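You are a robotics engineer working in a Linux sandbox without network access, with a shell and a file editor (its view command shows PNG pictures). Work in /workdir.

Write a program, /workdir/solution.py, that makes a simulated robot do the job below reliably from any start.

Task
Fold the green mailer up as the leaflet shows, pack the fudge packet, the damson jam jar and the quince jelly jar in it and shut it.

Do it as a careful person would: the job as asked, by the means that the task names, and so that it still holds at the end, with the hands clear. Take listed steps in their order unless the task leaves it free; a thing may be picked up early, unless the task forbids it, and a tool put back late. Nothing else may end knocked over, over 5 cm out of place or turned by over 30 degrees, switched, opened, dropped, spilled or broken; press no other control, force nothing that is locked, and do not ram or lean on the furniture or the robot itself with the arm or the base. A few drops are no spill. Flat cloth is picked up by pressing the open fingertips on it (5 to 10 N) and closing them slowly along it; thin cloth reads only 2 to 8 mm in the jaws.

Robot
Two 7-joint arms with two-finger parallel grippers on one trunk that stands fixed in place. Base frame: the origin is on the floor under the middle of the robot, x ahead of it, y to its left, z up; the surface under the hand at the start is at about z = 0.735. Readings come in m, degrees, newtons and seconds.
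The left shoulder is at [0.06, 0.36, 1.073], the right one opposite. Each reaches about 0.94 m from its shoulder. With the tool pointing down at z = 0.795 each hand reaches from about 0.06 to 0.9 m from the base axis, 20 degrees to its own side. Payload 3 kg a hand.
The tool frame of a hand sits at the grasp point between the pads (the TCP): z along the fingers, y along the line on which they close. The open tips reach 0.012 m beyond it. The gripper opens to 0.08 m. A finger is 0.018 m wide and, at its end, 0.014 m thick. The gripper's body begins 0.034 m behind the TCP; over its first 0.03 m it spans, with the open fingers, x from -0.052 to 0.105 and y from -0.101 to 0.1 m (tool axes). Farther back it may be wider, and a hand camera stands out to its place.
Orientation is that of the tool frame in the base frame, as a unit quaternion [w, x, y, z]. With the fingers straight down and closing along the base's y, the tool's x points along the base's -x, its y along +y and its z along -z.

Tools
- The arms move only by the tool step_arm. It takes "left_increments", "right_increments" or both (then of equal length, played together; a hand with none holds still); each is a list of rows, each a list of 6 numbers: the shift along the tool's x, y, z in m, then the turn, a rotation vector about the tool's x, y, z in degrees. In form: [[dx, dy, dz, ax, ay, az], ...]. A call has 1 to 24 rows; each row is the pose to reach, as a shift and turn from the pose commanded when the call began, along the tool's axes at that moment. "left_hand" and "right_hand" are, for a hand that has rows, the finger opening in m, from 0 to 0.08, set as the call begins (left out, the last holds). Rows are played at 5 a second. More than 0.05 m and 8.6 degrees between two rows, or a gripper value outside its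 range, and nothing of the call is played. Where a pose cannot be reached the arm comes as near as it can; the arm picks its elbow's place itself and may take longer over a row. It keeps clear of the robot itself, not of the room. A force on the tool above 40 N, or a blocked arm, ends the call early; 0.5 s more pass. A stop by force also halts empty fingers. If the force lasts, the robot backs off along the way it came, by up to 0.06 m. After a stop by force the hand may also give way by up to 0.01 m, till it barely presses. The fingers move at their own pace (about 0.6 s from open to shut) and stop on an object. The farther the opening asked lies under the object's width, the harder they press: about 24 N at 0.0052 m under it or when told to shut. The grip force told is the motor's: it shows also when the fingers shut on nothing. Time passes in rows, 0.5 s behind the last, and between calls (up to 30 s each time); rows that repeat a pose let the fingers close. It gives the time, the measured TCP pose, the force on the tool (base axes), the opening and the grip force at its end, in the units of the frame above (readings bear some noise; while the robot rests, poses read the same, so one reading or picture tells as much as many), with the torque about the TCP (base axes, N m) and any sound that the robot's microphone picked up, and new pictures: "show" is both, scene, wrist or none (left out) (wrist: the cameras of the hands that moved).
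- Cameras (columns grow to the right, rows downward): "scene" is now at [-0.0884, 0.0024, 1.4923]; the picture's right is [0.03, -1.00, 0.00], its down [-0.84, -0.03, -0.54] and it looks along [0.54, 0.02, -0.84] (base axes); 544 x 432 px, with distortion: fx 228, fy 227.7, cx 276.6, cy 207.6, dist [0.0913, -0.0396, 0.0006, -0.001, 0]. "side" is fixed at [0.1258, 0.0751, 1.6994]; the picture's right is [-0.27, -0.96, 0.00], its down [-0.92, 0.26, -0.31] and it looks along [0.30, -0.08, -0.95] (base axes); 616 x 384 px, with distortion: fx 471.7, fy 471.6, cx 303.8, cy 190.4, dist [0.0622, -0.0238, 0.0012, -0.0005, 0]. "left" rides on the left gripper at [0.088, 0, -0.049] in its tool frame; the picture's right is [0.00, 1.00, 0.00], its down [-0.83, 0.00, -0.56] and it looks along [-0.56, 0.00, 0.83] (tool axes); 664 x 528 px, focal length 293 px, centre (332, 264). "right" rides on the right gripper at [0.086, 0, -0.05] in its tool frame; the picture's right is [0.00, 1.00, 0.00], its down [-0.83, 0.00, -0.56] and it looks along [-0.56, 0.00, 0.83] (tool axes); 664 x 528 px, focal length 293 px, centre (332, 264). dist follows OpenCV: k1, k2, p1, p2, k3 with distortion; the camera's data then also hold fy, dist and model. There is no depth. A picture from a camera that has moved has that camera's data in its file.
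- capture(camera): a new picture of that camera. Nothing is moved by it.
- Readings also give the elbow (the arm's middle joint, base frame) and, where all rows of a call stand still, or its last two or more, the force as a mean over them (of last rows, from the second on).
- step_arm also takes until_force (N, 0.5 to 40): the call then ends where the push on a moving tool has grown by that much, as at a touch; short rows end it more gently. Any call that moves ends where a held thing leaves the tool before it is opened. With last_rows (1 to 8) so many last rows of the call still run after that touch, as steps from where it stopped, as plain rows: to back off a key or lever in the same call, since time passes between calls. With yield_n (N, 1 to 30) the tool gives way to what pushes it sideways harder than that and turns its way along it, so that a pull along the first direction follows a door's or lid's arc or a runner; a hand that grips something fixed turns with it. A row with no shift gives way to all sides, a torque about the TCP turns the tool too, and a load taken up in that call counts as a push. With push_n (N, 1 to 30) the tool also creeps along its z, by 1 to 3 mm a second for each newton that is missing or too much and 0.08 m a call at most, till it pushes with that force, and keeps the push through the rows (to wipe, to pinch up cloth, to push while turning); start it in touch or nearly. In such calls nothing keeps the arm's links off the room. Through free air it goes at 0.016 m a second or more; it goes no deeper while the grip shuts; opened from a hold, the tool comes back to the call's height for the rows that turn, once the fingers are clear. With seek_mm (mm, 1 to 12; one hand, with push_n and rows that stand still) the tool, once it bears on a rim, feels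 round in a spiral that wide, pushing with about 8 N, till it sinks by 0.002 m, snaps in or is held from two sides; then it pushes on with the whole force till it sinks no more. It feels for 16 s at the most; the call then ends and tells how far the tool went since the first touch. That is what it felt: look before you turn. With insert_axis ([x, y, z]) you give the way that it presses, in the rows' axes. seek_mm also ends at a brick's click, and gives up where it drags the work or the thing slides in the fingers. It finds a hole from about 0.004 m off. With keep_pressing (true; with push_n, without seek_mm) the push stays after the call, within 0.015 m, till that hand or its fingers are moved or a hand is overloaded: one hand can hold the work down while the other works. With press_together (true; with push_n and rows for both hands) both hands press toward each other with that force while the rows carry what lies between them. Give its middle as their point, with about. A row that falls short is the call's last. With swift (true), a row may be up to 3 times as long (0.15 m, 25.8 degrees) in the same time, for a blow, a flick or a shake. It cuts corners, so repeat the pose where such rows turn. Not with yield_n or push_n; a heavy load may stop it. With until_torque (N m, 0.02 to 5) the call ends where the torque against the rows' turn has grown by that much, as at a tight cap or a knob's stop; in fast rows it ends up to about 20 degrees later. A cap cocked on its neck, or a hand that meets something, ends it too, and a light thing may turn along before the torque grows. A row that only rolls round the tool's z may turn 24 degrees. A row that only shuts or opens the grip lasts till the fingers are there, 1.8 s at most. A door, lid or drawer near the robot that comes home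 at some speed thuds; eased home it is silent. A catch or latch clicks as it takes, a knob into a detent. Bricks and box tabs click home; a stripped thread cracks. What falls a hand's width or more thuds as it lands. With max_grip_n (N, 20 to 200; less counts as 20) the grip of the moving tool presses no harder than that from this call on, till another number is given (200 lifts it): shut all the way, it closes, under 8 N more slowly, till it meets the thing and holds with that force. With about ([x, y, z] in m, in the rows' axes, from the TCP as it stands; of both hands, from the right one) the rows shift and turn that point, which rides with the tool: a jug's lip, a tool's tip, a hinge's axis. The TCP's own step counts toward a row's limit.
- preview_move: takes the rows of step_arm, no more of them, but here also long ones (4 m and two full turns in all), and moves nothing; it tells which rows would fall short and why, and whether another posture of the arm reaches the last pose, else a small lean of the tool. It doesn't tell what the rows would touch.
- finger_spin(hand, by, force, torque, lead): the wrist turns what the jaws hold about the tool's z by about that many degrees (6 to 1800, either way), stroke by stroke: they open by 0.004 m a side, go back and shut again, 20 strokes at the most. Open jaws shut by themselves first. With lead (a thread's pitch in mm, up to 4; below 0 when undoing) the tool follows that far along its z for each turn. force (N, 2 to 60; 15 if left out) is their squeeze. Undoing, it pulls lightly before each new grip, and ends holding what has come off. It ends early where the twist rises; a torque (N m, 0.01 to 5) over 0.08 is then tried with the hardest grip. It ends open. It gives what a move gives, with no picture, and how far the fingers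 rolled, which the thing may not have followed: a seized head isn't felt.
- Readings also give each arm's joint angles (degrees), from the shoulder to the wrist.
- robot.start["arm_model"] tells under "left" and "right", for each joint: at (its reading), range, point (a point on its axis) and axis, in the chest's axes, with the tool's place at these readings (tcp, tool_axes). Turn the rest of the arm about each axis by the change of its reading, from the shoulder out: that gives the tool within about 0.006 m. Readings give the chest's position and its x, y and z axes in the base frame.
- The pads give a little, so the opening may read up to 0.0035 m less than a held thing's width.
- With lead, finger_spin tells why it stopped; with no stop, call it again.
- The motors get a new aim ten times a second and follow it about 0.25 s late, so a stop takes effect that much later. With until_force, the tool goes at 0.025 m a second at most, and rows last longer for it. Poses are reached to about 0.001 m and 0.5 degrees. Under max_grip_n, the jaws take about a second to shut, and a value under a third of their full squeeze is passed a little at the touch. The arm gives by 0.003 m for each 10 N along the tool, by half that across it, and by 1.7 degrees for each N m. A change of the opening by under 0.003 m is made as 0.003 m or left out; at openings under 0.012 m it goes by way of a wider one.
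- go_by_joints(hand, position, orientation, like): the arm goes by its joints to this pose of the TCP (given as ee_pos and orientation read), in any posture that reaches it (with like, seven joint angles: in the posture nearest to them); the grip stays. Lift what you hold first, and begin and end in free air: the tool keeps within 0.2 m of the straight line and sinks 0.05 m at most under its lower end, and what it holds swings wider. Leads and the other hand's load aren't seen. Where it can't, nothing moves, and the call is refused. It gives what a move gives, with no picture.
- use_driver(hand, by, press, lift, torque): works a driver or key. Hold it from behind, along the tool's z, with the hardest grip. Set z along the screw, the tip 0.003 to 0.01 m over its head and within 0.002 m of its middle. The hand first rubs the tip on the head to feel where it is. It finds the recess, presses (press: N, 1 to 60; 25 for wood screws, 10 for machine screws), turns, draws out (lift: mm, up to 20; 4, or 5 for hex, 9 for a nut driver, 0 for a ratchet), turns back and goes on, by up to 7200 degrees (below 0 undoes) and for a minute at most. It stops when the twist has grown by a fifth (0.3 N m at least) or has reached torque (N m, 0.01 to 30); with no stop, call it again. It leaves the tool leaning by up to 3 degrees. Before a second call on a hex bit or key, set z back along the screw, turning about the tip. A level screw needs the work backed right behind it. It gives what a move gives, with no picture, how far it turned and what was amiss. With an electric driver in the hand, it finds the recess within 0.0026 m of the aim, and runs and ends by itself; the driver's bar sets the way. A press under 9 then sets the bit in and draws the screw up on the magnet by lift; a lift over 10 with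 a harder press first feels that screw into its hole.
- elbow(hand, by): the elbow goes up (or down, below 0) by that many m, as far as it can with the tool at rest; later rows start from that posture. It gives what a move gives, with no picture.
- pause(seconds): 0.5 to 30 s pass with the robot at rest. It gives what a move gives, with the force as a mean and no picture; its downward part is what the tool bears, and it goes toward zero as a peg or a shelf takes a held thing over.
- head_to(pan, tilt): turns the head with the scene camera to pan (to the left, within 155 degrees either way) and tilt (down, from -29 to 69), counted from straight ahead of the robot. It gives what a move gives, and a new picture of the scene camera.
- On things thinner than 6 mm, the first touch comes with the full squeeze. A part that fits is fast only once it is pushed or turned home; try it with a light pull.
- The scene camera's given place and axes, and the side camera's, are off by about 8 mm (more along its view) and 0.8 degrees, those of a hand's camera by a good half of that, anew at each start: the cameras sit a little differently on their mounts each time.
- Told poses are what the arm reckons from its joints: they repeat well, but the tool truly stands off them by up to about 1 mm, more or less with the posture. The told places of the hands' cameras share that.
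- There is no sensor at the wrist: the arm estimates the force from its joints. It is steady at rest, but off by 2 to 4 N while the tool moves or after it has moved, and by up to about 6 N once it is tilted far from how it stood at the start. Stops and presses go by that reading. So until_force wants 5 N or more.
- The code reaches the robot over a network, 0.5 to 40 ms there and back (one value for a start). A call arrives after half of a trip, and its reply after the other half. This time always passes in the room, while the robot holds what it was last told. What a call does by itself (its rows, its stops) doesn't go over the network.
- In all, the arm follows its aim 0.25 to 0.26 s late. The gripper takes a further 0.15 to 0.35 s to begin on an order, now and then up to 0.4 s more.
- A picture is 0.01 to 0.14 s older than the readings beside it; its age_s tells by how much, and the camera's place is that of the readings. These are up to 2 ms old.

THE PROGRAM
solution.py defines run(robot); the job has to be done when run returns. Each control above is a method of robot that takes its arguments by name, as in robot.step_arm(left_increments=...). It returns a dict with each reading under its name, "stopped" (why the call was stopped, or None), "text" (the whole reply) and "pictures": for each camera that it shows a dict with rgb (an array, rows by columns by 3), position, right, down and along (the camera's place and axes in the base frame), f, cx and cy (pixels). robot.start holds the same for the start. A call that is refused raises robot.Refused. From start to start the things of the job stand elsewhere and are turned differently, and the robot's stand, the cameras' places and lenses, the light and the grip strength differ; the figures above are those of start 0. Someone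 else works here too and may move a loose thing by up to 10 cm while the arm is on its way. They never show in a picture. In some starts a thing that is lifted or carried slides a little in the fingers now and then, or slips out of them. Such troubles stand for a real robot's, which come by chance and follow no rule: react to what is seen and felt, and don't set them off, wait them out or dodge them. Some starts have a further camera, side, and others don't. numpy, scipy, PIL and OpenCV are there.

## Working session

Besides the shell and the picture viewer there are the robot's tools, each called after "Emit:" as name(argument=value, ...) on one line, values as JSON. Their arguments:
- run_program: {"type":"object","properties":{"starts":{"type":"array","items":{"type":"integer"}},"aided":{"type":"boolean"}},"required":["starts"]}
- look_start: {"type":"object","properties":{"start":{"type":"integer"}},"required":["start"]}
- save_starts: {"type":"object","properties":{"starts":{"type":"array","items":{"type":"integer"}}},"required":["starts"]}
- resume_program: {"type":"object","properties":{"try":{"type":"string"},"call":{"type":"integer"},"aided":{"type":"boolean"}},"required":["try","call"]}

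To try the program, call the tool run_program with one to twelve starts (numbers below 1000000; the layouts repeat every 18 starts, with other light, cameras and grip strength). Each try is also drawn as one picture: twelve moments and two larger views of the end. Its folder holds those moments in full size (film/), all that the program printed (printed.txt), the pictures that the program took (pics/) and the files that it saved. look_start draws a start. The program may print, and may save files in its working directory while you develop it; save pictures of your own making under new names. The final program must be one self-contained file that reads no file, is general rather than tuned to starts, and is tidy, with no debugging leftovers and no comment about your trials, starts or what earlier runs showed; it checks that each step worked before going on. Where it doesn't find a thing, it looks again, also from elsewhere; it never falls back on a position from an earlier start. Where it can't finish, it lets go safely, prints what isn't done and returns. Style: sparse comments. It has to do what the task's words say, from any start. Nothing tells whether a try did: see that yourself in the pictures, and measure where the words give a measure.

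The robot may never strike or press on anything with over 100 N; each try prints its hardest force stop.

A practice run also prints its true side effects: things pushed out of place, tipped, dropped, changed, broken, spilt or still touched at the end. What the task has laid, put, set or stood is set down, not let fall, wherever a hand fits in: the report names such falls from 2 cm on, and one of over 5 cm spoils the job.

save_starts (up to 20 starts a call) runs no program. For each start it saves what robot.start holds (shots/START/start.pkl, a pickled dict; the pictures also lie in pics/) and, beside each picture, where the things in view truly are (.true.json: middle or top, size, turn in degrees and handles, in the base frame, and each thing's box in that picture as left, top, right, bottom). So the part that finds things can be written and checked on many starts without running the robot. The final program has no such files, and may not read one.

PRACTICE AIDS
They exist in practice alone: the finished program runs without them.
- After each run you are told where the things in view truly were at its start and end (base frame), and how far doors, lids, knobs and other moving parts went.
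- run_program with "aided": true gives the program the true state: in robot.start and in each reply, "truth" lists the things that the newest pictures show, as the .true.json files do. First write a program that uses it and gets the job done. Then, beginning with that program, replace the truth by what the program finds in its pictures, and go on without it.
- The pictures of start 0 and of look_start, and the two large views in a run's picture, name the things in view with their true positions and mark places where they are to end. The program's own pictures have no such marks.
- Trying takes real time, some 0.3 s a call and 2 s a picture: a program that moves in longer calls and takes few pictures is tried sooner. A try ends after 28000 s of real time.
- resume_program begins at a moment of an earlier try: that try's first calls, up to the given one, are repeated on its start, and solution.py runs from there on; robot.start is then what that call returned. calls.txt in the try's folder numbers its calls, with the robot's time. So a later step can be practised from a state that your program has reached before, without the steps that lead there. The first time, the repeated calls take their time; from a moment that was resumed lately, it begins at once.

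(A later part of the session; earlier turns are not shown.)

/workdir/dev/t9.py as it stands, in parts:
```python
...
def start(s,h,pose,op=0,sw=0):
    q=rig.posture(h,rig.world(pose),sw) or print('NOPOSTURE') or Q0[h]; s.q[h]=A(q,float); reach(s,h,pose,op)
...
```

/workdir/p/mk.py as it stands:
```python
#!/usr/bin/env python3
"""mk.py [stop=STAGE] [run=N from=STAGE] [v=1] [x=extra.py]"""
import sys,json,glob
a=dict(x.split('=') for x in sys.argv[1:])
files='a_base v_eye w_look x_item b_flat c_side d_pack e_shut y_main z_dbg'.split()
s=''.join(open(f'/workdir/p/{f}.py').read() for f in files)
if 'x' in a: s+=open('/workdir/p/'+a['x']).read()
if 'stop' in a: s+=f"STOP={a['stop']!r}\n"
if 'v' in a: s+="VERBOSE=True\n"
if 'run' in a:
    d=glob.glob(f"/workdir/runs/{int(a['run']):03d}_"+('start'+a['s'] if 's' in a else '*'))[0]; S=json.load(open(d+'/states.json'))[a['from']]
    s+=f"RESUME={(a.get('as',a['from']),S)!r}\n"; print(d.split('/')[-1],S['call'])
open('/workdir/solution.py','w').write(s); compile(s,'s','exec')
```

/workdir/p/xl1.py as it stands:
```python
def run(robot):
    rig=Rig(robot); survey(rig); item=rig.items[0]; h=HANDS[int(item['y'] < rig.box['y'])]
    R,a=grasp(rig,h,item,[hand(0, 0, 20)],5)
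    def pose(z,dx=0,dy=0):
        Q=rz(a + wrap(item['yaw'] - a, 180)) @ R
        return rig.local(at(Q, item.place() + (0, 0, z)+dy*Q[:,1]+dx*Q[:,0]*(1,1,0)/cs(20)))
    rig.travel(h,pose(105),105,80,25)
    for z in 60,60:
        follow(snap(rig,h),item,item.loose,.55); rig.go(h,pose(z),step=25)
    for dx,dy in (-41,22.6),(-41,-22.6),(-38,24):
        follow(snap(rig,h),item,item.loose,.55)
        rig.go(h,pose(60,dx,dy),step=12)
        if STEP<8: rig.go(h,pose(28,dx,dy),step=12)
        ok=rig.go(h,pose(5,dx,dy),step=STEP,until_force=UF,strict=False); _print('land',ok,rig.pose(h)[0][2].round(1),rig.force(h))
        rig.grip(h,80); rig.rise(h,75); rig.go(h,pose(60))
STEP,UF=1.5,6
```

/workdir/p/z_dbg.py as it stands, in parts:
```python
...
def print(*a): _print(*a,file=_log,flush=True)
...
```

Emit:
run_program(starts=[112,115,116], aided=true)

```text
start 112: the program ran to its end; ended at 80 s after 42 calls; force stops 1, the hardest at 40 N; side effects: none; picture: runs/180_start112/film.png
truly, at the start (base frame, m): green mailer middle [0.458, 0.042, 0.736], turned 40.0 degrees; fudge packet middle [0.344, -0.242, 0.744], turned 117.0 degrees; green mailer inside top [0.455, 0.046, 0.738], turned 40.0 degrees; damson jam jar middle [0.414, 0.286, 0.755], turned -87.0 degrees; quince jelly jar middle [0.563, 0.285, 0.755], turned -8.0 degrees; green mailer right lid wing middle [0.435, 0.23, 0.736], turned to 0.0 degrees (shut 90.0, open 0.0); green mailer right back ear middle [0.491, 0.173, 0.736], turned to 0.0 degrees (shut 90.0, open 0.0); green mailer front wall middle [0.509, -0.019, 0.736], turned to 0.0 degrees (shut 90.0, open 0.0); green mailer right front ear middle [0.592, 0.051, 0.736], turned to -0.0 degrees (shut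 90.0, open 0.0); green mailer right inner wall middle [0.605, 0.164, 0.736], turned to -0.0 degrees (shut 90.0, open 0.0); green mailer right wall top middle [0.579, 0.143, 0.736], turned to -0.0 degrees (shut 90.0, open 0.0); green mailer right outer wall middle [0.552, 0.121, 0.736], turned to -0.0 degrees (shut 90.0, open 0.0); leaflet middle [0.863, 0.07, 0.868], turned -96.0 degrees; green mailer lid middle [0.356, 0.165, 0.736], turned to -0.0 degrees (shut 90.0, open 0.0); green mailer left front ear middle [0.424, -0.088, 0.736], turned to -0.0 degrees (shut 90.0, open 0.0); green mailer back wall middle [0.406, 0.105, 0.736], turned to -0.0 degrees (shut 90.0, open 0.0)
truly, at the end (base frame, m): green mailer middle [0.458, 0.042, 0.736], turned 40.0 degrees; fudge packet middle [0.344, -0.242, 0.744], turned 117.0 degrees; green mailer inside top [0.455, 0.046, 0.738], turned 40.0 degrees; damson jam jar middle [0.414, 0.286, 0.755], turned -87.0 degrees; quince jelly jar middle [0.563, 0.285, 0.755], turned -8.0 degrees; green mailer left inner wall middle [0.31, -0.079, 0.736], turned to -0.0 degrees (shut 90.0, open 0.0); green mailer left front ear middle [0.424, -0.088, 0.736], turned to -0.0 degrees (shut 90.0, open 0.0); green mailer left wall top middle [0.336, -0.058, 0.736], turned to -0.0 degrees (shut 90.0, open 0.0); green mailer right lid wing middle [0.435, 0.23, 0.736], turned to 0.0 degrees (shut 90.0, open 0.0); green mailer left outer wall middle [0.363, -0.036, 0.736], turned to -0.0 degrees (shut 90.0, open 0.0); green mailer right back ear middle [0.491, 0.173, 0.736], turned to 0.0 degrees (shut 90.0, open 0.0); green mailer tuck flap middle [0.308, 0.223, 0.736], turned to -0.0 degrees (shut 90.0, open 0.0); green mailer lid middle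 [0.356, 0.165, 0.736], turned to -0.0 degrees (shut 90.0, open 0.0); green mailer right inner wall middle [0.605, 0.164, 0.736], turned to -0.0 degrees (shut 90.0, open 0.0); green mailer right wall top middle [0.579, 0.143, 0.736], turned to -0.0 degrees (shut 90.0, open 0.0); green mailer front wall middle [0.509, -0.019, 0.736], turned to 0.0 degrees (shut 90.0, open 0.0)
truly, parts that move: green mailer right lid wing turns from 90 (shut) to 0 (open) degrees: 0 at the start, 0 to 0 on the way, 0 at the end; green mailer right back ear turns from 90 (shut) to 0 (open) degrees: 0 at the start, 0 to 0 on the way, 0 at the end; green mailer front wall turns from 90 (shut) to 0 (open) degrees: 0 at the start, 0 to 0 on the way, 0 at the end; green mailer right front ear turns from 90 (shut) to 0 (open) degrees: -0 at the start, -0 to -0 on the way, -0 at the end; green mailer right inner wall turns from 90 (shut) to 0 (open) degrees: -0 at the start, -0 to -0 on the way, -0 at the end; green mailer right wall top turns from 90 (shut) to 0 (open) degrees: -0 at the start, -0 to -0 on the way, -0 at the end; green mailer right outer wall turns from 90 (shut) to 0 (open) degrees: -0 at the start, -0 to -0 on the way, -0 at the end; green mailer lid turns from 90 (shut) to 0 (open) degrees: -0 at the start, -0 to -0 on the way, -0 at the end
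land False 33.2 [-2.9 -2.1  1.7]
land False 32.7 [-3.7 -3.2  2.9]
land False 32.7 [-2.2 -2.1  0.5]

start 115: the program ran to its end; ended at 85 s after 42 calls; force stops 0; side effects: none; picture: runs/180_start115/film.png
truly, at the start (base frame, m): green mailer middle [0.478, 0.078, 0.736], turned -85.0 degrees; fudge packet middle [0.514, -0.33, 0.744], turned -1.0 degrees; green mailer inside top [0.482, 0.078, 0.738], turned -85.0 degrees; damson jam jar middle [0.39, 0.253, 0.755], turned -52.0 degrees; quince jelly jar middle [0.541, 0.462, 0.755], turned -59.0 degrees; green mailer right inner wall middle [0.494, -0.113, 0.736], turned to -0.0 degrees (shut 90.0, open 0.0); green mailer right wall top middle [0.491, -0.079, 0.736], turned to -0.0 degrees (shut 90.0, open 0.0); green mailer right outer wall middle [0.488, -0.044, 0.736], turned to -0.0 degrees (shut 90.0, open 0.0); green mailer right back ear middle [0.566, -0.024, 0.736], turned to 0.0 degrees (shut 90.0, open 0.0); green mailer left inner wall middle [0.463, 0.268, 0.736], turned to -0.0 degrees (shut 90.0, open 0.0); green mailer left wall top middle [0.466, 0.234, 0.736], turned to -0.0 degrees (shut 90.0, open 0.0); green mailer left outer wall middle [0.468, 0.2, 0.736], turned to -0.0 degrees (shut 90.0, open 0.0); green mailer right lid wing middle [0.645, -0.012, 0.736], turned to 0.0 degrees (shut 90.0, open 0.0); green mailer right front ear middle [0.408, -0.037, 0.736], turned to -0.0 degrees (shut 90.0, open 0.0); green mailer left back ear middle [0.548, 0.192, 0.736], turned to 0.0 degrees (shut 90.0, open 0.0); green mailer left front ear middle [0.391, 0.18, 0.736], turned to -0.0 degrees (shut 90.0, open 0.0)
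truly, at the end (base frame, m): green mailer middle [0.478, 0.078, 0.736], turned -85.0 degrees; fudge packet middle [0.514, -0.329, 0.744], turned -1.0 degrees; green mailer inside top [0.482, 0.078, 0.738], turned -85.0 degrees; damson jam jar middle [0.39, 0.253, 0.755], turned -52.0 degrees; quince jelly jar middle [0.541, 0.462, 0.755], turned -59.0 degrees; green mailer left inner wall middle [0.463, 0.268, 0.736], turned to -0.0 degrees (shut 90.0, open 0.0); green mailer left wall top middle [0.466, 0.234, 0.736], turned to -0.0 degrees (shut 90.0, open 0.0); green mailer right inner wall middle [0.494, -0.113, 0.736], turned to -0.0 degrees (shut 90.0, open 0.0); green mailer left outer wall middle [0.468, 0.2, 0.736], turned to -0.0 degrees (shut 90.0, open 0.0); green mailer left back ear middle [0.548, 0.192, 0.736], turned to 0.0 degrees (shut 90.0, open 0.0); green mailer left front ear middle [0.391, 0.18, 0.736], turned to -0.0 degrees (shut 90.0, open 0.0); green mailer right wall top middle [0.491, -0.079, 0.736], turned to -0.0 degrees (shut 90.0, open 0.0); green mailer left lid wing middle [0.629, 0.192, 0.736], turned to 0.0 degrees (shut 90.0, open 0.0); green mailer right outer wall middle [0.488, -0.044, 0.736], turned to -0.0 degrees (shut 90.0, open 0.0); green mailer back wall middle [0.559, 0.084, 0.736], turned to -0.0 degrees (shut 90.0, open 0.0); green mailer right back ear middle [0.566, -0.024, 0.736], turned to 0.0 degrees (shut 90.0, open 0.0)
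truly, parts that move: green mailer right inner wall turns from 90 (shut) to 0 (open) degrees: -0 at the start, -0 to -0 on the way, -0 at the end; green mailer right wall top turns from 90 (shut) to 0 (open) degrees: -0 at the start, -0 to -0 on the way, -0 at the end; green mailer right outer wall turns from 90 (shut) to 0 (open) degrees: -0 at the start, -0 to -0 on the way, -0 at the end; green mailer right back ear turns from 90 (shut) to 0 (open) degrees: 0 at the start, 0 to 0 on the way, 0 at the end; green mailer left inner wall turns from 90 (shut) to 0 (open) degrees: -0 at the start, -0 to -0 on the way, -0 at the end; green mailer left wall top turns from 90 (shut) to 0 (open) degrees: -0 at the start, -0 to -0 on the way, -0 at the end; green mailer left outer wall turns from 90 (shut) to 0 (open) degrees: -0 at the start, -0 to -0 on the way, -0 at the end; green mailer right lid wing turns from 90 (shut) to 0 (open) degrees: 0 at the start, 0 to 0 on the way, 0 at the end
land False 33.5 [-0.2 -0.7  1.8]
land False 33.4 [-0.1 -0.1  2.6]
land False 33.6 [-0.5  0.4  1.2]

start 116: the program ran to its end; ended at 83 s after 42 calls; force stops 0; side effects: none; picture: runs/180_start116/film.png
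truly, at the start (base frame, m): green mailer middle [0.502, 0.127, 0.736], turned 132.0 degrees; fudge packet middle [0.625, -0.184, 0.744], turned -25.0 degrees; green mailer inside top [0.499, 0.125, 0.738], turned 132.0 degrees; damson jam jar middle [0.442, 0.38, 0.755], turned 124.0 degrees; quince jelly jar middle [0.629, 0.329, 0.755], turned 92.0 degrees; green mailer right front ear middle [0.489, 0.261, 0.736], turned to -0.0 degrees (shut 90.0, open 0.0); green mailer left lid wing middle [0.451, -0.055, 0.736], turned to 0.0 degrees (shut 90.0, open 0.0); green mailer left back ear middle [0.515, -0.006, 0.736], turned to 0.0 degrees (shut 90.0, open 0.0); green mailer right inner wall middle [0.375, 0.27, 0.736], turned to -0.0 degrees (shut 90.0, open 0.0); green mailer lid middle [0.383, 0.021, 0.736], turned to -0.0 degrees (shut 90.0, open 0.0); green mailer right wall top middle [0.397, 0.245, 0.736], turned to -0.0 degrees (shut 90.0, open 0.0); green mailer left outer wall middle [0.583, 0.036, 0.736], turned to -0.0 degrees (shut 90.0, open 0.0); green mailer right outer wall middle [0.42, 0.219, 0.736], turned to -0.0 degrees (shut 90.0, open 0.0); green mailer back wall middle [0.441, 0.074, 0.736], turned to -0.0 degrees (shut 90.0, open 0.0); green mailer left wall top middle [0.606, 0.01, 0.736], turned to -0.0 degrees (shut 90.0, open 0.0); green mailer left inner wall middle [0.629, -0.016, 0.736], turned to -0.0 degrees (shut 90.0, open 0.0)
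truly, at the end (base frame, m): green mailer middle [0.502, 0.127, 0.736], turned 132.0 degrees; fudge packet middle [0.625, -0.184, 0.744], turned -25.0 degrees; green mailer inside top [0.499, 0.125, 0.738], turned 132.0 degrees; damson jam jar middle [0.442, 0.38, 0.755], turned 124.0 degrees; quince jelly jar middle [0.629, 0.329, 0.755], turned 92.0 degrees; green mailer left inner wall middle [0.629, -0.016, 0.736], turned to -0.0 degrees (shut 90.0, open 0.0); green mailer left wall top middle [0.606, 0.01, 0.736], turned to -0.0 degrees (shut 90.0, open 0.0); green mailer right front ear middle [0.489, 0.261, 0.736], turned to -0.0 degrees (shut 90.0, open 0.0); green mailer left back ear middle [0.515, -0.006, 0.736], turned to 0.0 degrees (shut 90.0, open 0.0); green mailer right wall top middle [0.397, 0.245, 0.736], turned to -0.0 degrees (shut 90.0, open 0.0); green mailer right inner wall middle [0.375, 0.27, 0.736], turned to -0.0 degrees (shut 90.0, open 0.0); green mailer right outer wall middle [0.42, 0.219, 0.736], turned to -0.0 degrees (shut 90.0, open 0.0); green mailer left lid wing middle [0.451, -0.055, 0.736], turned to 0.0 degrees (shut 90.0, open 0.0); green mailer left outer wall middle [0.583, 0.036, 0.736], turned to -0.0 degrees (shut 90.0, open 0.0); green mailer front wall middle [0.562, 0.181, 0.736], turned to 0.0 degrees (shut 90.0, open 0.0); green mailer right back ear middle [0.37, 0.156, 0.736], turned to 0.0 degrees (shut 90.0, open 0.0)
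truly, parts that move: green mailer right front ear turns from 90 (shut) to 0 (open) degrees: -0 at the start, -0 to -0 on the way, -0 at the end; green mailer left lid wing turns from 90 (shut) to 0 (open) degrees: 0 at the start, 0 to 0 on the way, 0 at the end; green mailer left back ear turns from 90 (shut) to 0 (open) degrees: 0 at the start, 0 to 0 on the way, 0 at the end; green mailer right inner wall turns from 90 (shut) to 0 (open) degrees: -0 at the start, -0 to -0 on the way, -0 at the end; green mailer lid turns from 90 (shut) to 0 (open) degrees: -0 at the start, -0 to -0 on the way, -0 at the end; green mailer right wall top turns from 90 (shut) to 0 (open) degrees: -0 at the start, -0 to -0 on the way, -0 at the end; green mailer left outer wall turns from 90 (shut) to 0 (open) degrees: -0 at the start, -0 to -0 on the way, -0 at the end; green mailer right outer wall turns from 90 (shut) to 0 (open) degrees: -0 at the start, -0 to -0 on the way, -0 at the end
land False 33.5 [ 1.7 -0.1  0.7]
land False 33.3 [-0.3 -1.2 -0.1]
land False 33.0 [ 0.1 -0.7 -0.8]
```

```bash
cd /workdir/p; ./mk.py x=xl1.py
```

```text
(no output)
```

Emit:
run_program(starts=[112,115,116], aided=true)

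```text
start 112: the program ran to its end; ended at 80 s after 45 calls; force stops 1, the hardest at 40 N; side effects: none; picture: runs/181_start112/film.png
truly, at the start (base frame, m): green mailer middle [0.458, 0.042, 0.736], turned 40.0 degrees; fudge packet middle [0.344, -0.242, 0.744], turned 117.0 degrees; green mailer inside top [0.455, 0.046, 0.738], turned 40.0 degrees; damson jam jar middle [0.414, 0.286, 0.755], turned -87.0 degrees; quince jelly jar middle [0.563, 0.285, 0.755], turned -8.0 degrees; green mailer right lid wing middle [0.435, 0.23, 0.736], turned to 0.0 degrees (shut 90.0, open 0.0); green mailer right back ear middle [0.491, 0.173, 0.736], turned to 0.0 degrees (shut 90.0, open 0.0); green mailer front wall middle [0.509, -0.019, 0.736], turned to 0.0 degrees (shut 90.0, open 0.0); green mailer right front ear middle [0.592, 0.051, 0.736], turned to -0.0 degrees (shut 90.0, open 0.0); green mailer right inner wall middle [0.605, 0.164, 0.736], turned to -0.0 degrees (shut 90.0, open 0.0); green mailer right wall top middle [0.579, 0.143, 0.736], turned to -0.0 degrees (shut 90.0, open 0.0); green mailer right outer wall middle [0.552, 0.121, 0.736], turned to -0.0 degrees (shut 90.0, open 0.0); leaflet middle [0.863, 0.07, 0.868], turned -96.0 degrees; green mailer lid middle [0.356, 0.165, 0.736], turned to -0.0 degrees (shut 90.0, open 0.0); green mailer left front ear middle [0.424, -0.088, 0.736], turned to -0.0 degrees (shut 90.0, open 0.0); green mailer back wall middle [0.406, 0.105, 0.736], turned to -0.0 degrees (shut 90.0, open 0.0)
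truly, at the end (base frame, m): green mailer middle [0.458, 0.042, 0.736], turned 40.0 degrees; fudge packet middle [0.344, -0.242, 0.744], turned 117.0 degrees; green mailer inside top [0.455, 0.046, 0.738], turned 40.0 degrees; damson jam jar middle [0.414, 0.286, 0.755], turned -87.0 degrees; quince jelly jar middle [0.563, 0.285, 0.755], turned -8.0 degrees; green mailer left inner wall middle [0.31, -0.079, 0.736], turned to -0.0 degrees (shut 90.0, open 0.0); green mailer left front ear middle [0.424, -0.088, 0.736], turned to -0.0 degrees (shut 90.0, open 0.0); green mailer left wall top middle [0.336, -0.058, 0.736], turned to -0.0 degrees (shut 90.0, open 0.0); green mailer left outer wall middle [0.363, -0.036, 0.736], turned to -0.0 degrees (shut 90.0, open 0.0); green mailer right lid wing middle [0.435, 0.23, 0.736], turned to 0.0 degrees (shut 90.0, open 0.0); green mailer right back ear middle [0.491, 0.173, 0.736], turned to 0.0 degrees (shut 90.0, open 0.0); green mailer tuck flap middle [0.308, 0.223, 0.736], turned to -0.0 degrees (shut 90.0, open 0.0); green mailer lid middle [0.356, 0.165, 0.736], turned to -0.0 degrees (shut 90.0, open 0.0); green mailer right inner wall middle [0.605, 0.164, 0.736], turned to -0.0 degrees (shut 90.0, open 0.0); green mailer right wall top middle [0.579, 0.143, 0.736], turned to -0.0 degrees (shut 90.0, open 0.0); green mailer front wall middle [0.509, -0.019, 0.736], turned to 0.0 degrees (shut 90.0, open 0.0)
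truly, parts that move: green mailer right lid wing turns from 90 (shut) to 0 (open) degrees: 0 at the start, 0 to 0 on the way, 0 at the end; green mailer right back ear turns from 90 (shut) to 0 (open) degrees: 0 at the start, 0 to 0 on the way, 0 at the end; green mailer front wall turns from 90 (shut) to 0 (open) degrees: 0 at the start, 0 to 0 on the way, 0 at the end; green mailer right front ear turns from 90 (shut) to 0 (open) degrees: -0 at the start, -0 to -0 on the way, -0 at the end; green mailer right inner wall turns from 90 (shut) to 0 (open) degrees: -0 at the start, -0 to -0 on the way, -0 at the end; green mailer right wall top turns from 90 (shut) to 0 (open) degrees: -0 at the start, -0 to -0 on the way, -0 at the end; green mailer right outer wall turns from 90 (shut) to 0 (open) degrees: -0 at the start, -0 to -0 on the way, -0 at the end; green mailer lid turns from 90 (shut) to 0 (open) degrees: -0 at the start, -0 to -0 on the way, -0 at the end
land False 33.0 [-1.5 -1.6  1.1]
land False 33.3 [-1.1 -1.6  0. ]
land False 32.9 [-3.5 -2.5 -1.4]

start 115: the program ran to its end; ended at 84 s after 45 calls; force stops 0; side effects: none; picture: runs/181_start115/film.png
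truly, at the start (base frame, m): green mailer middle [0.478, 0.078, 0.736], turned -85.0 degrees; fudge packet middle [0.514, -0.33, 0.744], turned -1.0 degrees; green mailer inside top [0.482, 0.078, 0.738], turned -85.0 degrees; damson jam jar middle [0.39, 0.253, 0.755], turned -52.0 degrees; quince jelly jar middle [0.541, 0.462, 0.755], turned -59.0 degrees; green mailer right inner wall middle [0.494, -0.113, 0.736], turned to -0.0 degrees (shut 90.0, open 0.0); green mailer right wall top middle [0.491, -0.079, 0.736], turned to -0.0 degrees (shut 90.0, open 0.0); green mailer right outer wall middle [0.488, -0.044, 0.736], turned to -0.0 degrees (shut 90.0, open 0.0); green mailer right back ear middle [0.566, -0.024, 0.736], turned to 0.0 degrees (shut 90.0, open 0.0); green mailer left inner wall middle [0.463, 0.268, 0.736], turned to -0.0 degrees (shut 90.0, open 0.0); green mailer left wall top middle [0.466, 0.234, 0.736], turned to -0.0 degrees (shut 90.0, open 0.0); green mailer left outer wall middle [0.468, 0.2, 0.736], turned to -0.0 degrees (shut 90.0, open 0.0); green mailer right lid wing middle [0.645, -0.012, 0.736], turned to 0.0 degrees (shut 90.0, open 0.0); green mailer right front ear middle [0.408, -0.037, 0.736], turned to -0.0 degrees (shut 90.0, open 0.0); green mailer left back ear middle [0.548, 0.192, 0.736], turned to 0.0 degrees (shut 90.0, open 0.0); green mailer left front ear middle [0.391, 0.18, 0.736], turned to -0.0 degrees (shut 90.0, open 0.0)
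truly, at the end (base frame, m): green mailer middle [0.478, 0.078, 0.736], turned -85.0 degrees; fudge packet middle [0.514, -0.33, 0.744], turned -1.0 degrees; green mailer inside top [0.482, 0.078, 0.738], turned -85.0 degrees; damson jam jar middle [0.39, 0.253, 0.755], turned -52.0 degrees; quince jelly jar middle [0.541, 0.462, 0.755], turned -59.0 degrees; green mailer left inner wall middle [0.463, 0.268, 0.736], turned to -0.0 degrees (shut 90.0, open 0.0); green mailer left wall top middle [0.466, 0.234, 0.736], turned to -0.0 degrees (shut 90.0, open 0.0); green mailer right inner wall middle [0.494, -0.113, 0.736], turned to -0.0 degrees (shut 90.0, open 0.0); green mailer left outer wall middle [0.468, 0.2, 0.736], turned to -0.0 degrees (shut 90.0, open 0.0); green mailer left back ear middle [0.548, 0.192, 0.736], turned to 0.0 degrees (shut 90.0, open 0.0); green mailer left front ear middle [0.391, 0.18, 0.736], turned to -0.0 degrees (shut 90.0, open 0.0); green mailer right wall top middle [0.491, -0.079, 0.736], turned to -0.0 degrees (shut 90.0, open 0.0); green mailer left lid wing middle [0.629, 0.192, 0.736], turned to 0.0 degrees (shut 90.0, open 0.0); green mailer right outer wall middle [0.488, -0.044, 0.736], turned to -0.0 degrees (shut 90.0, open 0.0); green mailer back wall middle [0.559, 0.084, 0.736], turned to -0.0 degrees (shut 90.0, open 0.0); green mailer right back ear middle [0.566, -0.024, 0.736], turned to 0.0 degrees (shut 90.0, open 0.0)
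truly, parts that move: green mailer right inner wall turns from 90 (shut) to 0 (open) degrees: -0 at the start, -0 to -0 on the way, -0 at the end; green mailer right wall top turns from 90 (shut) to 0 (open) degrees: -0 at the start, -0 to -0 on the way, -0 at the end; green mailer right outer wall turns from 90 (shut) to 0 (open) degrees: -0 at the start, -0 to -0 on the way, -0 at the end; green mailer right back ear turns from 90 (shut) to 0 (open) degrees: 0 at the start, 0 to 0 on the way, 0 at the end; green mailer left inner wall turns from 90 (shut) to 0 (open) degrees: -0 at the start, -0 to -0 on the way, -0 at the end; green mailer left wall top turns from 90 (shut) to 0 (open) degrees: -0 at the start, -0 to -0 on the way, -0 at the end; green mailer left outer wall turns from 90 (shut) to 0 (open) degrees: -0 at the start, -0 to -0 on the way, -0 at the end; green mailer right lid wing turns from 90 (shut) to 0 (open) degrees: 0 at the start, 0 to 0 on the way, 0 at the end
land False 33.4 [ 0.5 -1.   0.7]
land False 33.4 [-0.9  0.6  3.3]
land False 33.2 [ 0.3 -0.2  2.5]

start 116: the program ran to its end; ended at 83 s after 45 calls; force stops 0; side effects: none; picture: runs/181_start116/film.png
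truly, at the start (base frame, m): green mailer middle [0.502, 0.127, 0.736], turned 132.0 degrees; fudge packet middle [0.625, -0.184, 0.744], turned -25.0 degrees; green mailer inside top [0.499, 0.125, 0.738], turned 132.0 degrees; damson jam jar middle [0.442, 0.38, 0.755], turned 124.0 degrees; quince jelly jar middle [0.629, 0.329, 0.755], turned 92.0 degrees; green mailer right front ear middle [0.489, 0.261, 0.736], turned to -0.0 degrees (shut 90.0, open 0.0); green mailer left lid wing middle [0.451, -0.055, 0.736], turned to 0.0 degrees (shut 90.0, open 0.0); green mailer left back ear middle [0.515, -0.006, 0.736], turned to 0.0 degrees (shut 90.0, open 0.0); green mailer right inner wall middle [0.375, 0.27, 0.736], turned to -0.0 degrees (shut 90.0, open 0.0); green mailer lid middle [0.383, 0.021, 0.736], turned to -0.0 degrees (shut 90.0, open 0.0); green mailer right wall top middle [0.397, 0.245, 0.736], turned to -0.0 degrees (shut 90.0, open 0.0); green mailer left outer wall middle [0.583, 0.036, 0.736], turned to -0.0 degrees (shut 90.0, open 0.0); green mailer right outer wall middle [0.42, 0.219, 0.736], turned to -0.0 degrees (shut 90.0, open 0.0); green mailer back wall middle [0.441, 0.074, 0.736], turned to -0.0 degrees (shut 90.0, open 0.0); green mailer left wall top middle [0.606, 0.01, 0.736], turned to -0.0 degrees (shut 90.0, open 0.0); green mailer left inner wall middle [0.629, -0.016, 0.736], turned to -0.0 degrees (shut 90.0, open 0.0)
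truly, at the end (base frame, m): green mailer middle [0.502, 0.127, 0.736], turned 132.0 degrees; fudge packet middle [0.625, -0.184, 0.744], turned -25.0 degrees; green mailer inside top [0.499, 0.125, 0.738], turned 132.0 degrees; damson jam jar middle [0.442, 0.38, 0.755], turned 124.0 degrees; quince jelly jar middle [0.629, 0.329, 0.755], turned 92.0 degrees; green mailer left inner wall middle [0.629, -0.016, 0.736], turned to -0.0 degrees (shut 90.0, open 0.0); green mailer left wall top middle [0.606, 0.01, 0.736], turned to -0.0 degrees (shut 90.0, open 0.0); green mailer right front ear middle [0.489, 0.261, 0.736], turned to -0.0 degrees (shut 90.0, open 0.0); green mailer left back ear middle [0.515, -0.006, 0.736], turned to 0.0 degrees (shut 90.0, open 0.0); green mailer right wall top middle [0.397, 0.245, 0.736], turned to -0.0 degrees (shut 90.0, open 0.0); green mailer right inner wall middle [0.375, 0.27, 0.736], turned to -0.0 degrees (shut 90.0, open 0.0); green mailer right outer wall middle [0.42, 0.219, 0.736], turned to -0.0 degrees (shut 90.0, open 0.0); green mailer left lid wing middle [0.451, -0.055, 0.736], turned to 0.0 degrees (shut 90.0, open 0.0); green mailer left outer wall middle [0.583, 0.036, 0.736], turned to -0.0 degrees (shut 90.0, open 0.0); green mailer front wall middle [0.562, 0.181, 0.736], turned to 0.0 degrees (shut 90.0, open 0.0); green mailer right back ear middle [0.37, 0.156, 0.736], turned to 0.0 degrees (shut 90.0, open 0.0)
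truly, parts that move: green mailer right front ear turns from 90 (shut) to 0 (open) degrees: -0 at the start, -0 to -0 on the way, -0 at the end; green mailer left lid wing turns from 90 (shut) to 0 (open) degrees: 0 at the start, 0 to 0 on the way, 0 at the end; green mailer left back ear turns from 90 (shut) to 0 (open) degrees: 0 at the start, 0 to 0 on the way, 0 at the end; green mailer right inner wall turns from 90 (shut) to 0 (open) degrees: -0 at the start, -0 to -0 on the way, -0 at the end; green mailer lid turns from 90 (shut) to 0 (open) degrees: -0 at the start, -0 to -0 on the way, -0 at the end; green mailer right wall top turns from 90 (shut) to 0 (open) degrees: -0 at the start, -0 to -0 on the way, -0 at the end; green mailer left outer wall turns from 90 (shut) to 0 (open) degrees: -0 at the start, -0 to -0 on the way, -0 at the end; green mailer right outer wall turns from 90 (shut) to 0 (open) degrees: -0 at the start, -0 to -0 on the way, -0 at the end
land False 33.7 [ 0.6 -0.6 -0.3]
land False 33.4 [-1.1 -0.8  1.5]
land False 33.0 [-0.6 -0.2  0.6]
```

```bash
cd /workdir; cp sol_clean4.py solution.py; grep MSG runs/18[01]_*/log.txt | cut -c1-140
```

```text
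runs/180_start112/log.txt:  MSG 39 stopped in row 6 (right hand): the force on the tool passed its limit at 40 N (the readings are from afte
runs/181_start112/log.txt:  MSG 35 stopped in row 6 (right hand): the force on the tool passed its limit at 40 N (the readings are from afte
```

```bash
cd /workdir; sed -n 17,85p runs/175_start112/calls.txt | awk '{printf "%s:%s:%s  ", $1,$2,substr($4,1,4)} END{print ""}'; cat > solution.py <<'E'
def run(robot):
    print([l for l in robot.start.get('text','').split('\n') if 'right_' in l and ('open' in l or 'grip' in l or 'pos' in l)])
E
```

```text
17:31.4:capt  18:54.3:go_b  19:55.2:step  20:55.9:step  21:55.9:capt  22:56.9:step  23:56.9:capt  24:57.6:step  25:60.0:step  26:62.4:step  27:63.5:step  28:64.2:step  29:67.5:step  30:68.4:step  31:70.1:step  32:71.4:step  33:72.7:step  34:75.3:go_b  35:78.2:go_b  36:79.4:step  37:80.1:step  38:80.1:capt  39:81.0:step  40:81.0:capt  41:81.8:step  42:84.2:step  43:86.5:step  44:87.7:step  45:88.4:step  46:91.7:step  47:92.6:step  48:94.3:step  49:95.6:step  50:96.9:step  51:99.5:go_b  52:101.4:go_b  53:102.1:step  54:102.8:step  55:102.8:capt  56:103.8:step  57:103.8:capt  58:104.5:step  59:107.2:step  60:110.7:step  61:113.2:step  62:114.1:step  63:115.8:step  64:116.9:step  65:117.7:step  66:121.4:step  67:122.3:step  68:124.0:step  69:125.3:step  70:126.6:step  71:129.0:go_b  72:129.0:capt  73:129.1:capt  74:129.1:capt  75:131.5:go_b  76:134.0:go_b  77:135.6:step  78:137.1:step  79:141.2:step  80:142.6:step  81:143.3:step  82:145.5:go_b  83:146.3:step  84:148.8:go_b  85:148.8:capt  
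```

Emit:
resume_program(try="175_start112", call=71)

```text
start 112: the program ran to its end; ended at 129 s after 0 calls; force stops 0; side effects: treat fudge broken; picture: runs/182_start112/film.png
truly, at the start (base frame, m): green mailer middle [0.458, 0.042, 0.736], turned 40.0 degrees; fudge packet middle [0.344, -0.242, 0.744], turned 117.0 degrees; green mailer inside top [0.455, 0.046, 0.738], turned 40.0 degrees; damson jam jar middle [0.414, 0.286, 0.755], turned -87.0 degrees; quince jelly jar middle [0.563, 0.285, 0.755], turned -8.0 degrees; green mailer right lid wing middle [0.435, 0.23, 0.736], turned to 0.0 degrees (shut 90.0, open 0.0); green mailer right back ear middle [0.491, 0.173, 0.736], turned to 0.0 degrees (shut 90.0, open 0.0); green mailer front wall middle [0.509, -0.019, 0.736], turned to 0.0 degrees (shut 90.0, open 0.0); green mailer right front ear middle [0.592, 0.051, 0.736], turned to -0.0 degrees (shut 90.0, open 0.0); green mailer right inner wall middle [0.605, 0.164, 0.736], turned to -0.0 degrees (shut 90.0, open 0.0); green mailer right wall top middle [0.579, 0.143, 0.736], turned to -0.0 degrees (shut 90.0, open 0.0); green mailer right outer wall middle [0.552, 0.121, 0.736], turned to -0.0 degrees (shut 90.0, open 0.0); leaflet middle [0.863, 0.07, 0.868], turned -96.0 degrees; green mailer lid middle [0.356, 0.165, 0.736], turned to -0.0 degrees (shut 90.0, open 0.0); green mailer left front ear middle [0.424, -0.088, 0.736], turned to -0.0 degrees (shut 90.0, open 0.0); green mailer back wall middle [0.406, 0.105, 0.736], turned to -0.0 degrees (shut 90.0, open 0.0)
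truly, at the end (base frame, m): green mailer middle [0.458, 0.042, 0.736], turned 40.0 degrees; fudge packet middle [0.56, -0.32, 0.744], turned -180.0 degrees; green mailer inside top [0.455, 0.046, 0.738], turned 40.0 degrees; damson jam jar middle [0.459, 0.48, 0.755], turned -87.0 degrees; quince jelly jar middle [0.581, 0.48, 0.755], turned -9.0 degrees; green mailer right lid wing middle [0.435, 0.23, 0.736], turned to 0.0 degrees (shut 90.0, open 0.0); green mailer right back ear middle [0.491, 0.173, 0.736], turned to 0.0 degrees (shut 90.0, open 0.0); green mailer lid middle [0.356, 0.165, 0.736], turned to -0.0 degrees (shut 90.0, open 0.0); green mailer right wall top middle [0.579, 0.143, 0.736], turned to -0.0 degrees (shut 90.0, open 0.0); green mailer left front ear middle [0.424, -0.088, 0.736], turned to -0.0 degrees (shut 90.0, open 0.0); green mailer right outer wall middle [0.552, 0.121, 0.736], turned to -0.0 degrees (shut 90.0, open 0.0); green mailer tuck flap middle [0.308, 0.223, 0.736], turned to -0.0 degrees (shut 90.0, open 0.0); green mailer right inner wall middle [0.605, 0.164, 0.736], turned to -0.0 degrees (shut 90.0, open 0.0); green mailer back wall middle [0.406, 0.105, 0.736], turned to -0.0 degrees (shut 90.0, open 0.0); green mailer front wall middle [0.509, -0.019, 0.736], turned to 0.0 degrees (shut 90.0, open 0.0); green mailer left wall top middle [0.336, -0.058, 0.736], turned to -0.0 degrees (shut 90.0, open 0.0)
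truly, parts that move: green mailer right lid wing turns from 90 (shut) to 0 (open) degrees: 0 at the start, 0 to 0 on the way, 0 at the end; green mailer right back ear turns from 90 (shut) to 0 (open) degrees: 0 at the start, 0 to 0 on the way, 0 at the end; green mailer front wall turns from 90 (shut) to 0 (open) degrees: 0 at the start, 0 to 0 on the way, 0 at the end; green mailer right front ear turns from 90 (shut) to 0 (open) degrees: -0 at the start, -0 to -0 on the way, -0 at the end; green mailer right inner wall turns from 90 (shut) to 0 (open) degrees: -0 at the start, -0 to -0 on the way, -0 at the end; green mailer right wall top turns from 90 (shut) to 0 (open) degrees: -0 at the start, -0 to -0 on the way, -0 at the end; green mailer right outer wall turns from 90 (shut) to 0 (open) degrees: -0 at the start, -0 to -0 on the way, -0 at the end; green mailer lid turns from 90 (shut) to 0 (open) degrees: -0 at the start, -0 to -0 on the way, -0 at the end
['right_ee_pos: [0.4696, -0.2416, 0.9407]', 'right_opening: 0.0699', 'right_grip_force: 0.1']
```

```bash
cd /workdir; cp sol_clean4.py solution.py
```

```text
(no output)
```

```bash
cd /workdir; cat > solution.py <<'E'
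def run(robot):
    print([l for l in robot.start.get('text','').split('\n') if not l.startswith(('left','chest','head','right_j','right_e','right j')) or 'pos' in l and 'right' in l])
E
```

```text
(no output)
```

Emit:
resume_program(try="175_start112", call=60)

```text
start 112: the program ran to its end; ended at 111 s after 0 calls; force stops 0; side effects: none; picture: runs/183_start112/film.png
truly, at the start (base frame, m): green mailer middle [0.458, 0.042, 0.736], turned 40.0 degrees; fudge packet middle [0.344, -0.242, 0.744], turned 117.0 degrees; green mailer inside top [0.455, 0.046, 0.738], turned 40.0 degrees; damson jam jar middle [0.414, 0.286, 0.755], turned -87.0 degrees; quince jelly jar middle [0.563, 0.285, 0.755], turned -8.0 degrees; green mailer right lid wing middle [0.435, 0.23, 0.736], turned to 0.0 degrees (shut 90.0, open 0.0); green mailer right back ear middle [0.491, 0.173, 0.736], turned to 0.0 degrees (shut 90.0, open 0.0); green mailer front wall middle [0.509, -0.019, 0.736], turned to 0.0 degrees (shut 90.0, open 0.0); green mailer right front ear middle [0.592, 0.051, 0.736], turned to -0.0 degrees (shut 90.0, open 0.0); green mailer right inner wall middle [0.605, 0.164, 0.736], turned to -0.0 degrees (shut 90.0, open 0.0); green mailer right wall top middle [0.579, 0.143, 0.736], turned to -0.0 degrees (shut 90.0, open 0.0); green mailer right outer wall middle [0.552, 0.121, 0.736], turned to -0.0 degrees (shut 90.0, open 0.0); leaflet middle [0.863, 0.07, 0.868], turned -96.0 degrees; green mailer lid middle [0.356, 0.165, 0.736], turned to -0.0 degrees (shut 90.0, open 0.0); green mailer left front ear middle [0.424, -0.088, 0.736], turned to -0.0 degrees (shut 90.0, open 0.0); green mailer back wall middle [0.406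, 0.105, 0.736], turned to -0.0 degrees (shut 90.0, open 0.0)
truly, at the end (base frame, m): green mailer middle [0.458, 0.042, 0.736], turned 40.0 degrees; fudge packet middle [0.344, -0.242, 0.744], turned 117.0 degrees; green mailer inside top [0.455, 0.046, 0.738], turned 40.0 degrees; damson jam jar middle [0.459, 0.48, 0.755], turned -87.0 degrees; quince jelly jar middle [0.581, 0.48, 0.755], turned -9.0 degrees; green mailer left inner wall middle [0.31, -0.079, 0.736], turned to -0.0 degrees (shut 90.0, open 0.0); green mailer left front ear middle [0.424, -0.088, 0.736], turned to -0.0 degrees (shut 90.0, open 0.0); green mailer left wall top middle [0.336, -0.058, 0.736], turned to -0.0 degrees (shut 90.0, open 0.0); green mailer right lid wing middle [0.435, 0.23, 0.736], turned to 0.0 degrees (shut 90.0, open 0.0); green mailer left outer wall middle [0.363, -0.036, 0.736], turned to -0.0 degrees (shut 90.0, open 0.0); green mailer right back ear middle [0.491, 0.173, 0.736], turned to 0.0 degrees (shut 90.0, open 0.0); green mailer lid middle [0.356, 0.165, 0.736], turned to -0.0 degrees (shut 90.0, open 0.0); green mailer right wall top middle [0.579, 0.143, 0.736], turned to -0.0 degrees (shut 90.0, open 0.0); green mailer right outer wall middle [0.552, 0.121, 0.736], turned to -0.0 degrees (shut 90.0, open 0.0); green mailer tuck flap middle [0.308, 0.223, 0.736], turned to -0.0 degrees (shut 90.0, open 0.0); green mailer right inner wall middle [0.605, 0.164, 0.736], turned to -0.0 degrees (shut 90.0, open 0.0)
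truly, parts that move: green mailer right lid wing turns from 90 (shut) to 0 (open) degrees: 0 at the start, 0 to 0 on the way, 0 at the end; green mailer right back ear turns from 90 (shut) to 0 (open) degrees: 0 at the start, 0 to 0 on the way, 0 at the end; green mailer front wall turns from 90 (shut) to 0 (open) degrees: 0 at the start, 0 to 0 on the way, 0 at the end; green mailer right front ear turns from 90 (shut) to 0 (open) degrees: -0 at the start, -0 to -0 on the way, -0 at the end; green mailer right inner wall turns from 90 (shut) to 0 (open) degrees: -0 at the start, -0 to -0 on the way, -0 at the end; green mailer right wall top turns from 90 (shut) to 0 (open) degrees: -0 at the start, -0 to -0 on the way, -0 at the end; green mailer right outer wall turns from 90 (shut) to 0 (open) degrees: -0 at the start, -0 to -0 on the way, -0 at the end; green mailer lid turns from 90 (shut) to 0 (open) degrees: -0 at the start, -0 to -0 on the way, -0 at the end
['time: 110.7', 'right_ee_pos: [0.3443, -0.246, 0.752]', 'right_orientation: [-0.132, 0.515, 0.843, 0.08]', 'right_wrist_force: [-0.7, -1.2, -0.7]', 'right_mean force: [-0.74, -1.23, -0.71]', 'right_moment: [0.21, -0.18, 0.05]', 'right_opening: 0.0444', 'right_grip_force: 0.0']
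```

Emit:
resume_program(try="175_start112", call=61)

```text
start 112: the program ran to its end; ended at 113 s after 0 calls; force stops 0; side effects: treat fudge broken; picture: runs/184_start112/film.png
truly, at the start (base frame, m): green mailer middle [0.458, 0.042, 0.736], turned 40.0 degrees; fudge packet middle [0.344, -0.242, 0.744], turned 117.0 degrees; green mailer inside top [0.455, 0.046, 0.738], turned 40.0 degrees; damson jam jar middle [0.414, 0.286, 0.755], turned -87.0 degrees; quince jelly jar middle [0.563, 0.285, 0.755], turned -8.0 degrees; green mailer right lid wing middle [0.435, 0.23, 0.736], turned to 0.0 degrees (shut 90.0, open 0.0); green mailer right back ear middle [0.491, 0.173, 0.736], turned to 0.0 degrees (shut 90.0, open 0.0); green mailer front wall middle [0.509, -0.019, 0.736], turned to 0.0 degrees (shut 90.0, open 0.0); green mailer right front ear middle [0.592, 0.051, 0.736], turned to -0.0 degrees (shut 90.0, open 0.0); green mailer right inner wall middle [0.605, 0.164, 0.736], turned to -0.0 degrees (shut 90.0, open 0.0); green mailer right wall top middle [0.579, 0.143, 0.736], turned to -0.0 degrees (shut 90.0, open 0.0); green mailer right outer wall middle [0.552, 0.121, 0.736], turned to -0.0 degrees (shut 90.0, open 0.0); leaflet middle [0.863, 0.07, 0.868], turned -96.0 degrees; green mailer lid middle [0.356, 0.165, 0.736], turned to -0.0 degrees (shut 90.0, open 0.0); green mailer left front ear middle [0.424, -0.088, 0.736], turned to -0.0 degrees (shut 90.0, open 0.0); green mailer back wall middle [0.406, 0.105, 0.736], turned to -0.0 degrees (shut 90.0, open 0.0)
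truly, at the end (base frame, m): green mailer middle [0.458, 0.042, 0.736], turned 40.0 degrees; fudge packet middle [0.343, -0.243, 0.744], turned 117.0 degrees; green mailer inside top [0.455, 0.046, 0.738], turned 40.0 degrees; damson jam jar middle [0.459, 0.48, 0.755], turned -87.0 degrees; green mailer left inner wall middle [0.31, -0.079, 0.736], turned to -0.0 degrees (shut 90.0, open 0.0); green mailer left front ear middle [0.424, -0.088, 0.736], turned to -0.0 degrees (shut 90.0, open 0.0); green mailer left wall top middle [0.336, -0.058, 0.736], turned to -0.0 degrees (shut 90.0, open 0.0); green mailer right lid wing middle [0.435, 0.23, 0.736], turned to 0.0 degrees (shut 90.0, open 0.0); green mailer left outer wall middle [0.363, -0.036, 0.736], turned to -0.0 degrees (shut 90.0, open 0.0); green mailer right back ear middle [0.491, 0.173, 0.736], turned to 0.0 degrees (shut 90.0, open 0.0); green mailer lid middle [0.356, 0.165, 0.736], turned to -0.0 degrees (shut 90.0, open 0.0); green mailer right wall top middle [0.579, 0.143, 0.736], turned to -0.0 degrees (shut 90.0, open 0.0); green mailer right outer wall middle [0.552, 0.121, 0.736], turned to -0.0 degrees (shut 90.0, open 0.0); green mailer tuck flap middle [0.308, 0.223, 0.736], turned to -0.0 degrees (shut 90.0, open 0.0); green mailer right inner wall middle [0.605, 0.164, 0.736], turned to -0.0 degrees (shut 90.0, open 0.0); green mailer back wall middle [0.406, 0.105, 0.736], turned to -0.0 degrees (shut 90.0, open 0.0)
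truly, parts that move: green mailer right lid wing turns from 90 (shut) to 0 (open) degrees: 0 at the start, 0 to 0 on the way, 0 at the end; green mailer right back ear turns from 90 (shut) to 0 (open) degrees: 0 at the start, 0 to 0 on the way, 0 at the end; green mailer front wall turns from 90 (shut) to 0 (open) degrees: 0 at the start, 0 to 0 on the way, 0 at the end; green mailer right front ear turns from 90 (shut) to 0 (open) degrees: -0 at the start, -0 to -0 on the way, -0 at the end; green mailer right inner wall turns from 90 (shut) to 0 (open) degrees: -0 at the start, -0 to -0 on the way, -0 at the end; green mailer right wall top turns from 90 (shut) to 0 (open) degrees: -0 at the start, -0 to -0 on the way, -0 at the end; green mailer right outer wall turns from 90 (shut) to 0 (open) degrees: -0 at the start, -0 to -0 on the way, -0 at the end; green mailer lid turns from 90 (shut) to 0 (open) degrees: -0 at the start, -0 to -0 on the way, -0 at the end
['time: 113.2', 'right_ee_pos: [0.3443, -0.246, 0.7521]', 'right_orientation: [-0.132, 0.515, 0.843, 0.08]', 'right_wrist_force: [-1.7, -0.3, -0.7]', 'right_mean force: [-0.94, -1.1, -0.39]', 'right_moment: [0.11, -0.19, 0.03]', 'right_opening: 0.0403', 'right_grip_force: 0.0', 'heard: crack', 'stopped in row 5 (right hand): the held thing left the tool; the commanded pose is now the measured one']
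```

Emit:
resume_program(try="175_start112", call=63)

```text
start 112: the program ran to its end; ended at 116 s after 0 calls; force stops 0; side effects: treat fudge broken; treat fudge is still touched; picture: runs/185_start112/film.png
truly, at the start (base frame, m): green mailer middle [0.458, 0.042, 0.736], turned 40.0 degrees; fudge packet middle [0.344, -0.242, 0.744], turned 117.0 degrees; green mailer inside top [0.455, 0.046, 0.738], turned 40.0 degrees; damson jam jar middle [0.414, 0.286, 0.755], turned -87.0 degrees; quince jelly jar middle [0.563, 0.285, 0.755], turned -8.0 degrees; green mailer right lid wing middle [0.435, 0.23, 0.736], turned to 0.0 degrees (shut 90.0, open 0.0); green mailer right back ear middle [0.491, 0.173, 0.736], turned to 0.0 degrees (shut 90.0, open 0.0); green mailer front wall middle [0.509, -0.019, 0.736], turned to 0.0 degrees (shut 90.0, open 0.0); green mailer right front ear middle [0.592, 0.051, 0.736], turned to -0.0 degrees (shut 90.0, open 0.0); green mailer right inner wall middle [0.605, 0.164, 0.736], turned to -0.0 degrees (shut 90.0, open 0.0); green mailer right wall top middle [0.579, 0.143, 0.736], turned to -0.0 degrees (shut 90.0, open 0.0); green mailer right outer wall middle [0.552, 0.121, 0.736], turned to -0.0 degrees (shut 90.0, open 0.0); leaflet middle [0.863, 0.07, 0.868], turned -96.0 degrees; green mailer lid middle [0.356, 0.165, 0.736], turned to -0.0 degrees (shut 90.0, open 0.0); green mailer left front ear middle [0.424, -0.088, 0.736], turned to -0.0 degrees (shut 90.0, open 0.0); green mailer back wall middle [0.406, 0.105, 0.736], turned to -0.0 degrees (shut 90.0, open 0.0)
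truly, at the end (base frame, m): green mailer middle [0.458, 0.042, 0.736], turned 40.0 degrees; fudge packet middle [0.343, -0.242, 0.744], turned 117.0 degrees; green mailer inside top [0.455, 0.046, 0.738], turned 40.0 degrees; damson jam jar middle [0.459, 0.48, 0.755], turned -87.0 degrees; green mailer left inner wall middle [0.31, -0.079, 0.736], turned to -0.0 degrees (shut 90.0, open 0.0); green mailer left front ear middle [0.424, -0.088, 0.736], turned to -0.0 degrees (shut 90.0, open 0.0); green mailer left wall top middle [0.336, -0.058, 0.736], turned to -0.0 degrees (shut 90.0, open 0.0); green mailer right lid wing middle [0.435, 0.23, 0.736], turned to 0.0 degrees (shut 90.0, open 0.0); green mailer left outer wall middle [0.363, -0.036, 0.736], turned to -0.0 degrees (shut 90.0, open 0.0); green mailer right back ear middle [0.491, 0.173, 0.736], turned to 0.0 degrees (shut 90.0, open 0.0); green mailer lid middle [0.356, 0.165, 0.736], turned to -0.0 degrees (shut 90.0, open 0.0); green mailer right wall top middle [0.579, 0.143, 0.736], turned to -0.0 degrees (shut 90.0, open 0.0); green mailer right outer wall middle [0.552, 0.121, 0.736], turned to -0.0 degrees (shut 90.0, open 0.0); green mailer tuck flap middle [0.308, 0.223, 0.736], turned to -0.0 degrees (shut 90.0, open 0.0); green mailer right inner wall middle [0.605, 0.164, 0.736], turned to -0.0 degrees (shut 90.0, open 0.0); green mailer back wall middle [0.406, 0.105, 0.736], turned to -0.0 degrees (shut 90.0, open 0.0)
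truly, parts that move: green mailer right lid wing turns from 90 (shut) to 0 (open) degrees: 0 at the start, 0 to 0 on the way, 0 at the end; green mailer right back ear turns from 90 (shut) to 0 (open) degrees: 0 at the start, 0 to 0 on the way, 0 at the end; green mailer front wall turns from 90 (shut) to 0 (open) degrees: 0 at the start, 0 to 0 on the way, 0 at the end; green mailer right front ear turns from 90 (shut) to 0 (open) degrees: -0 at the start, -0 to -0 on the way, -0 at the end; green mailer right inner wall turns from 90 (shut) to 0 (open) degrees: -0 at the start, -0 to -0 on the way, -0 at the end; green mailer right wall top turns from 90 (shut) to 0 (open) degrees: -0 at the start, -0 to -0 on the way, -0 at the end; green mailer right outer wall turns from 90 (shut) to 0 (open) degrees: -0 at the start, -0 to -0 on the way, -0 at the end; green mailer lid turns from 90 (shut) to 0 (open) degrees: -0 at the start, -0 to -0 on the way, -0 at the end
['time: 115.8', 'right_ee_pos: [0.3444, -0.2451, 0.7521]', 'right_orientation: [-0.132, 0.519, 0.841, 0.081]', 'right_wrist_force: [-1.3, -1.7, 1.3]', 'right_mean force: [-1.26, -1.7, 0.65]', 'right_moment: [0.23, -0.22, -0.04]', 'right_opening: 0.037', 'right_grip_force: 9.6']
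```

```bash
cd /workdir; cp sol_clean4.py solution.py; grep -n "width" p/v_eye.py
```

```text
73:        self.width = 0 if solid is None else np.ptp(solid[:, 1])
```

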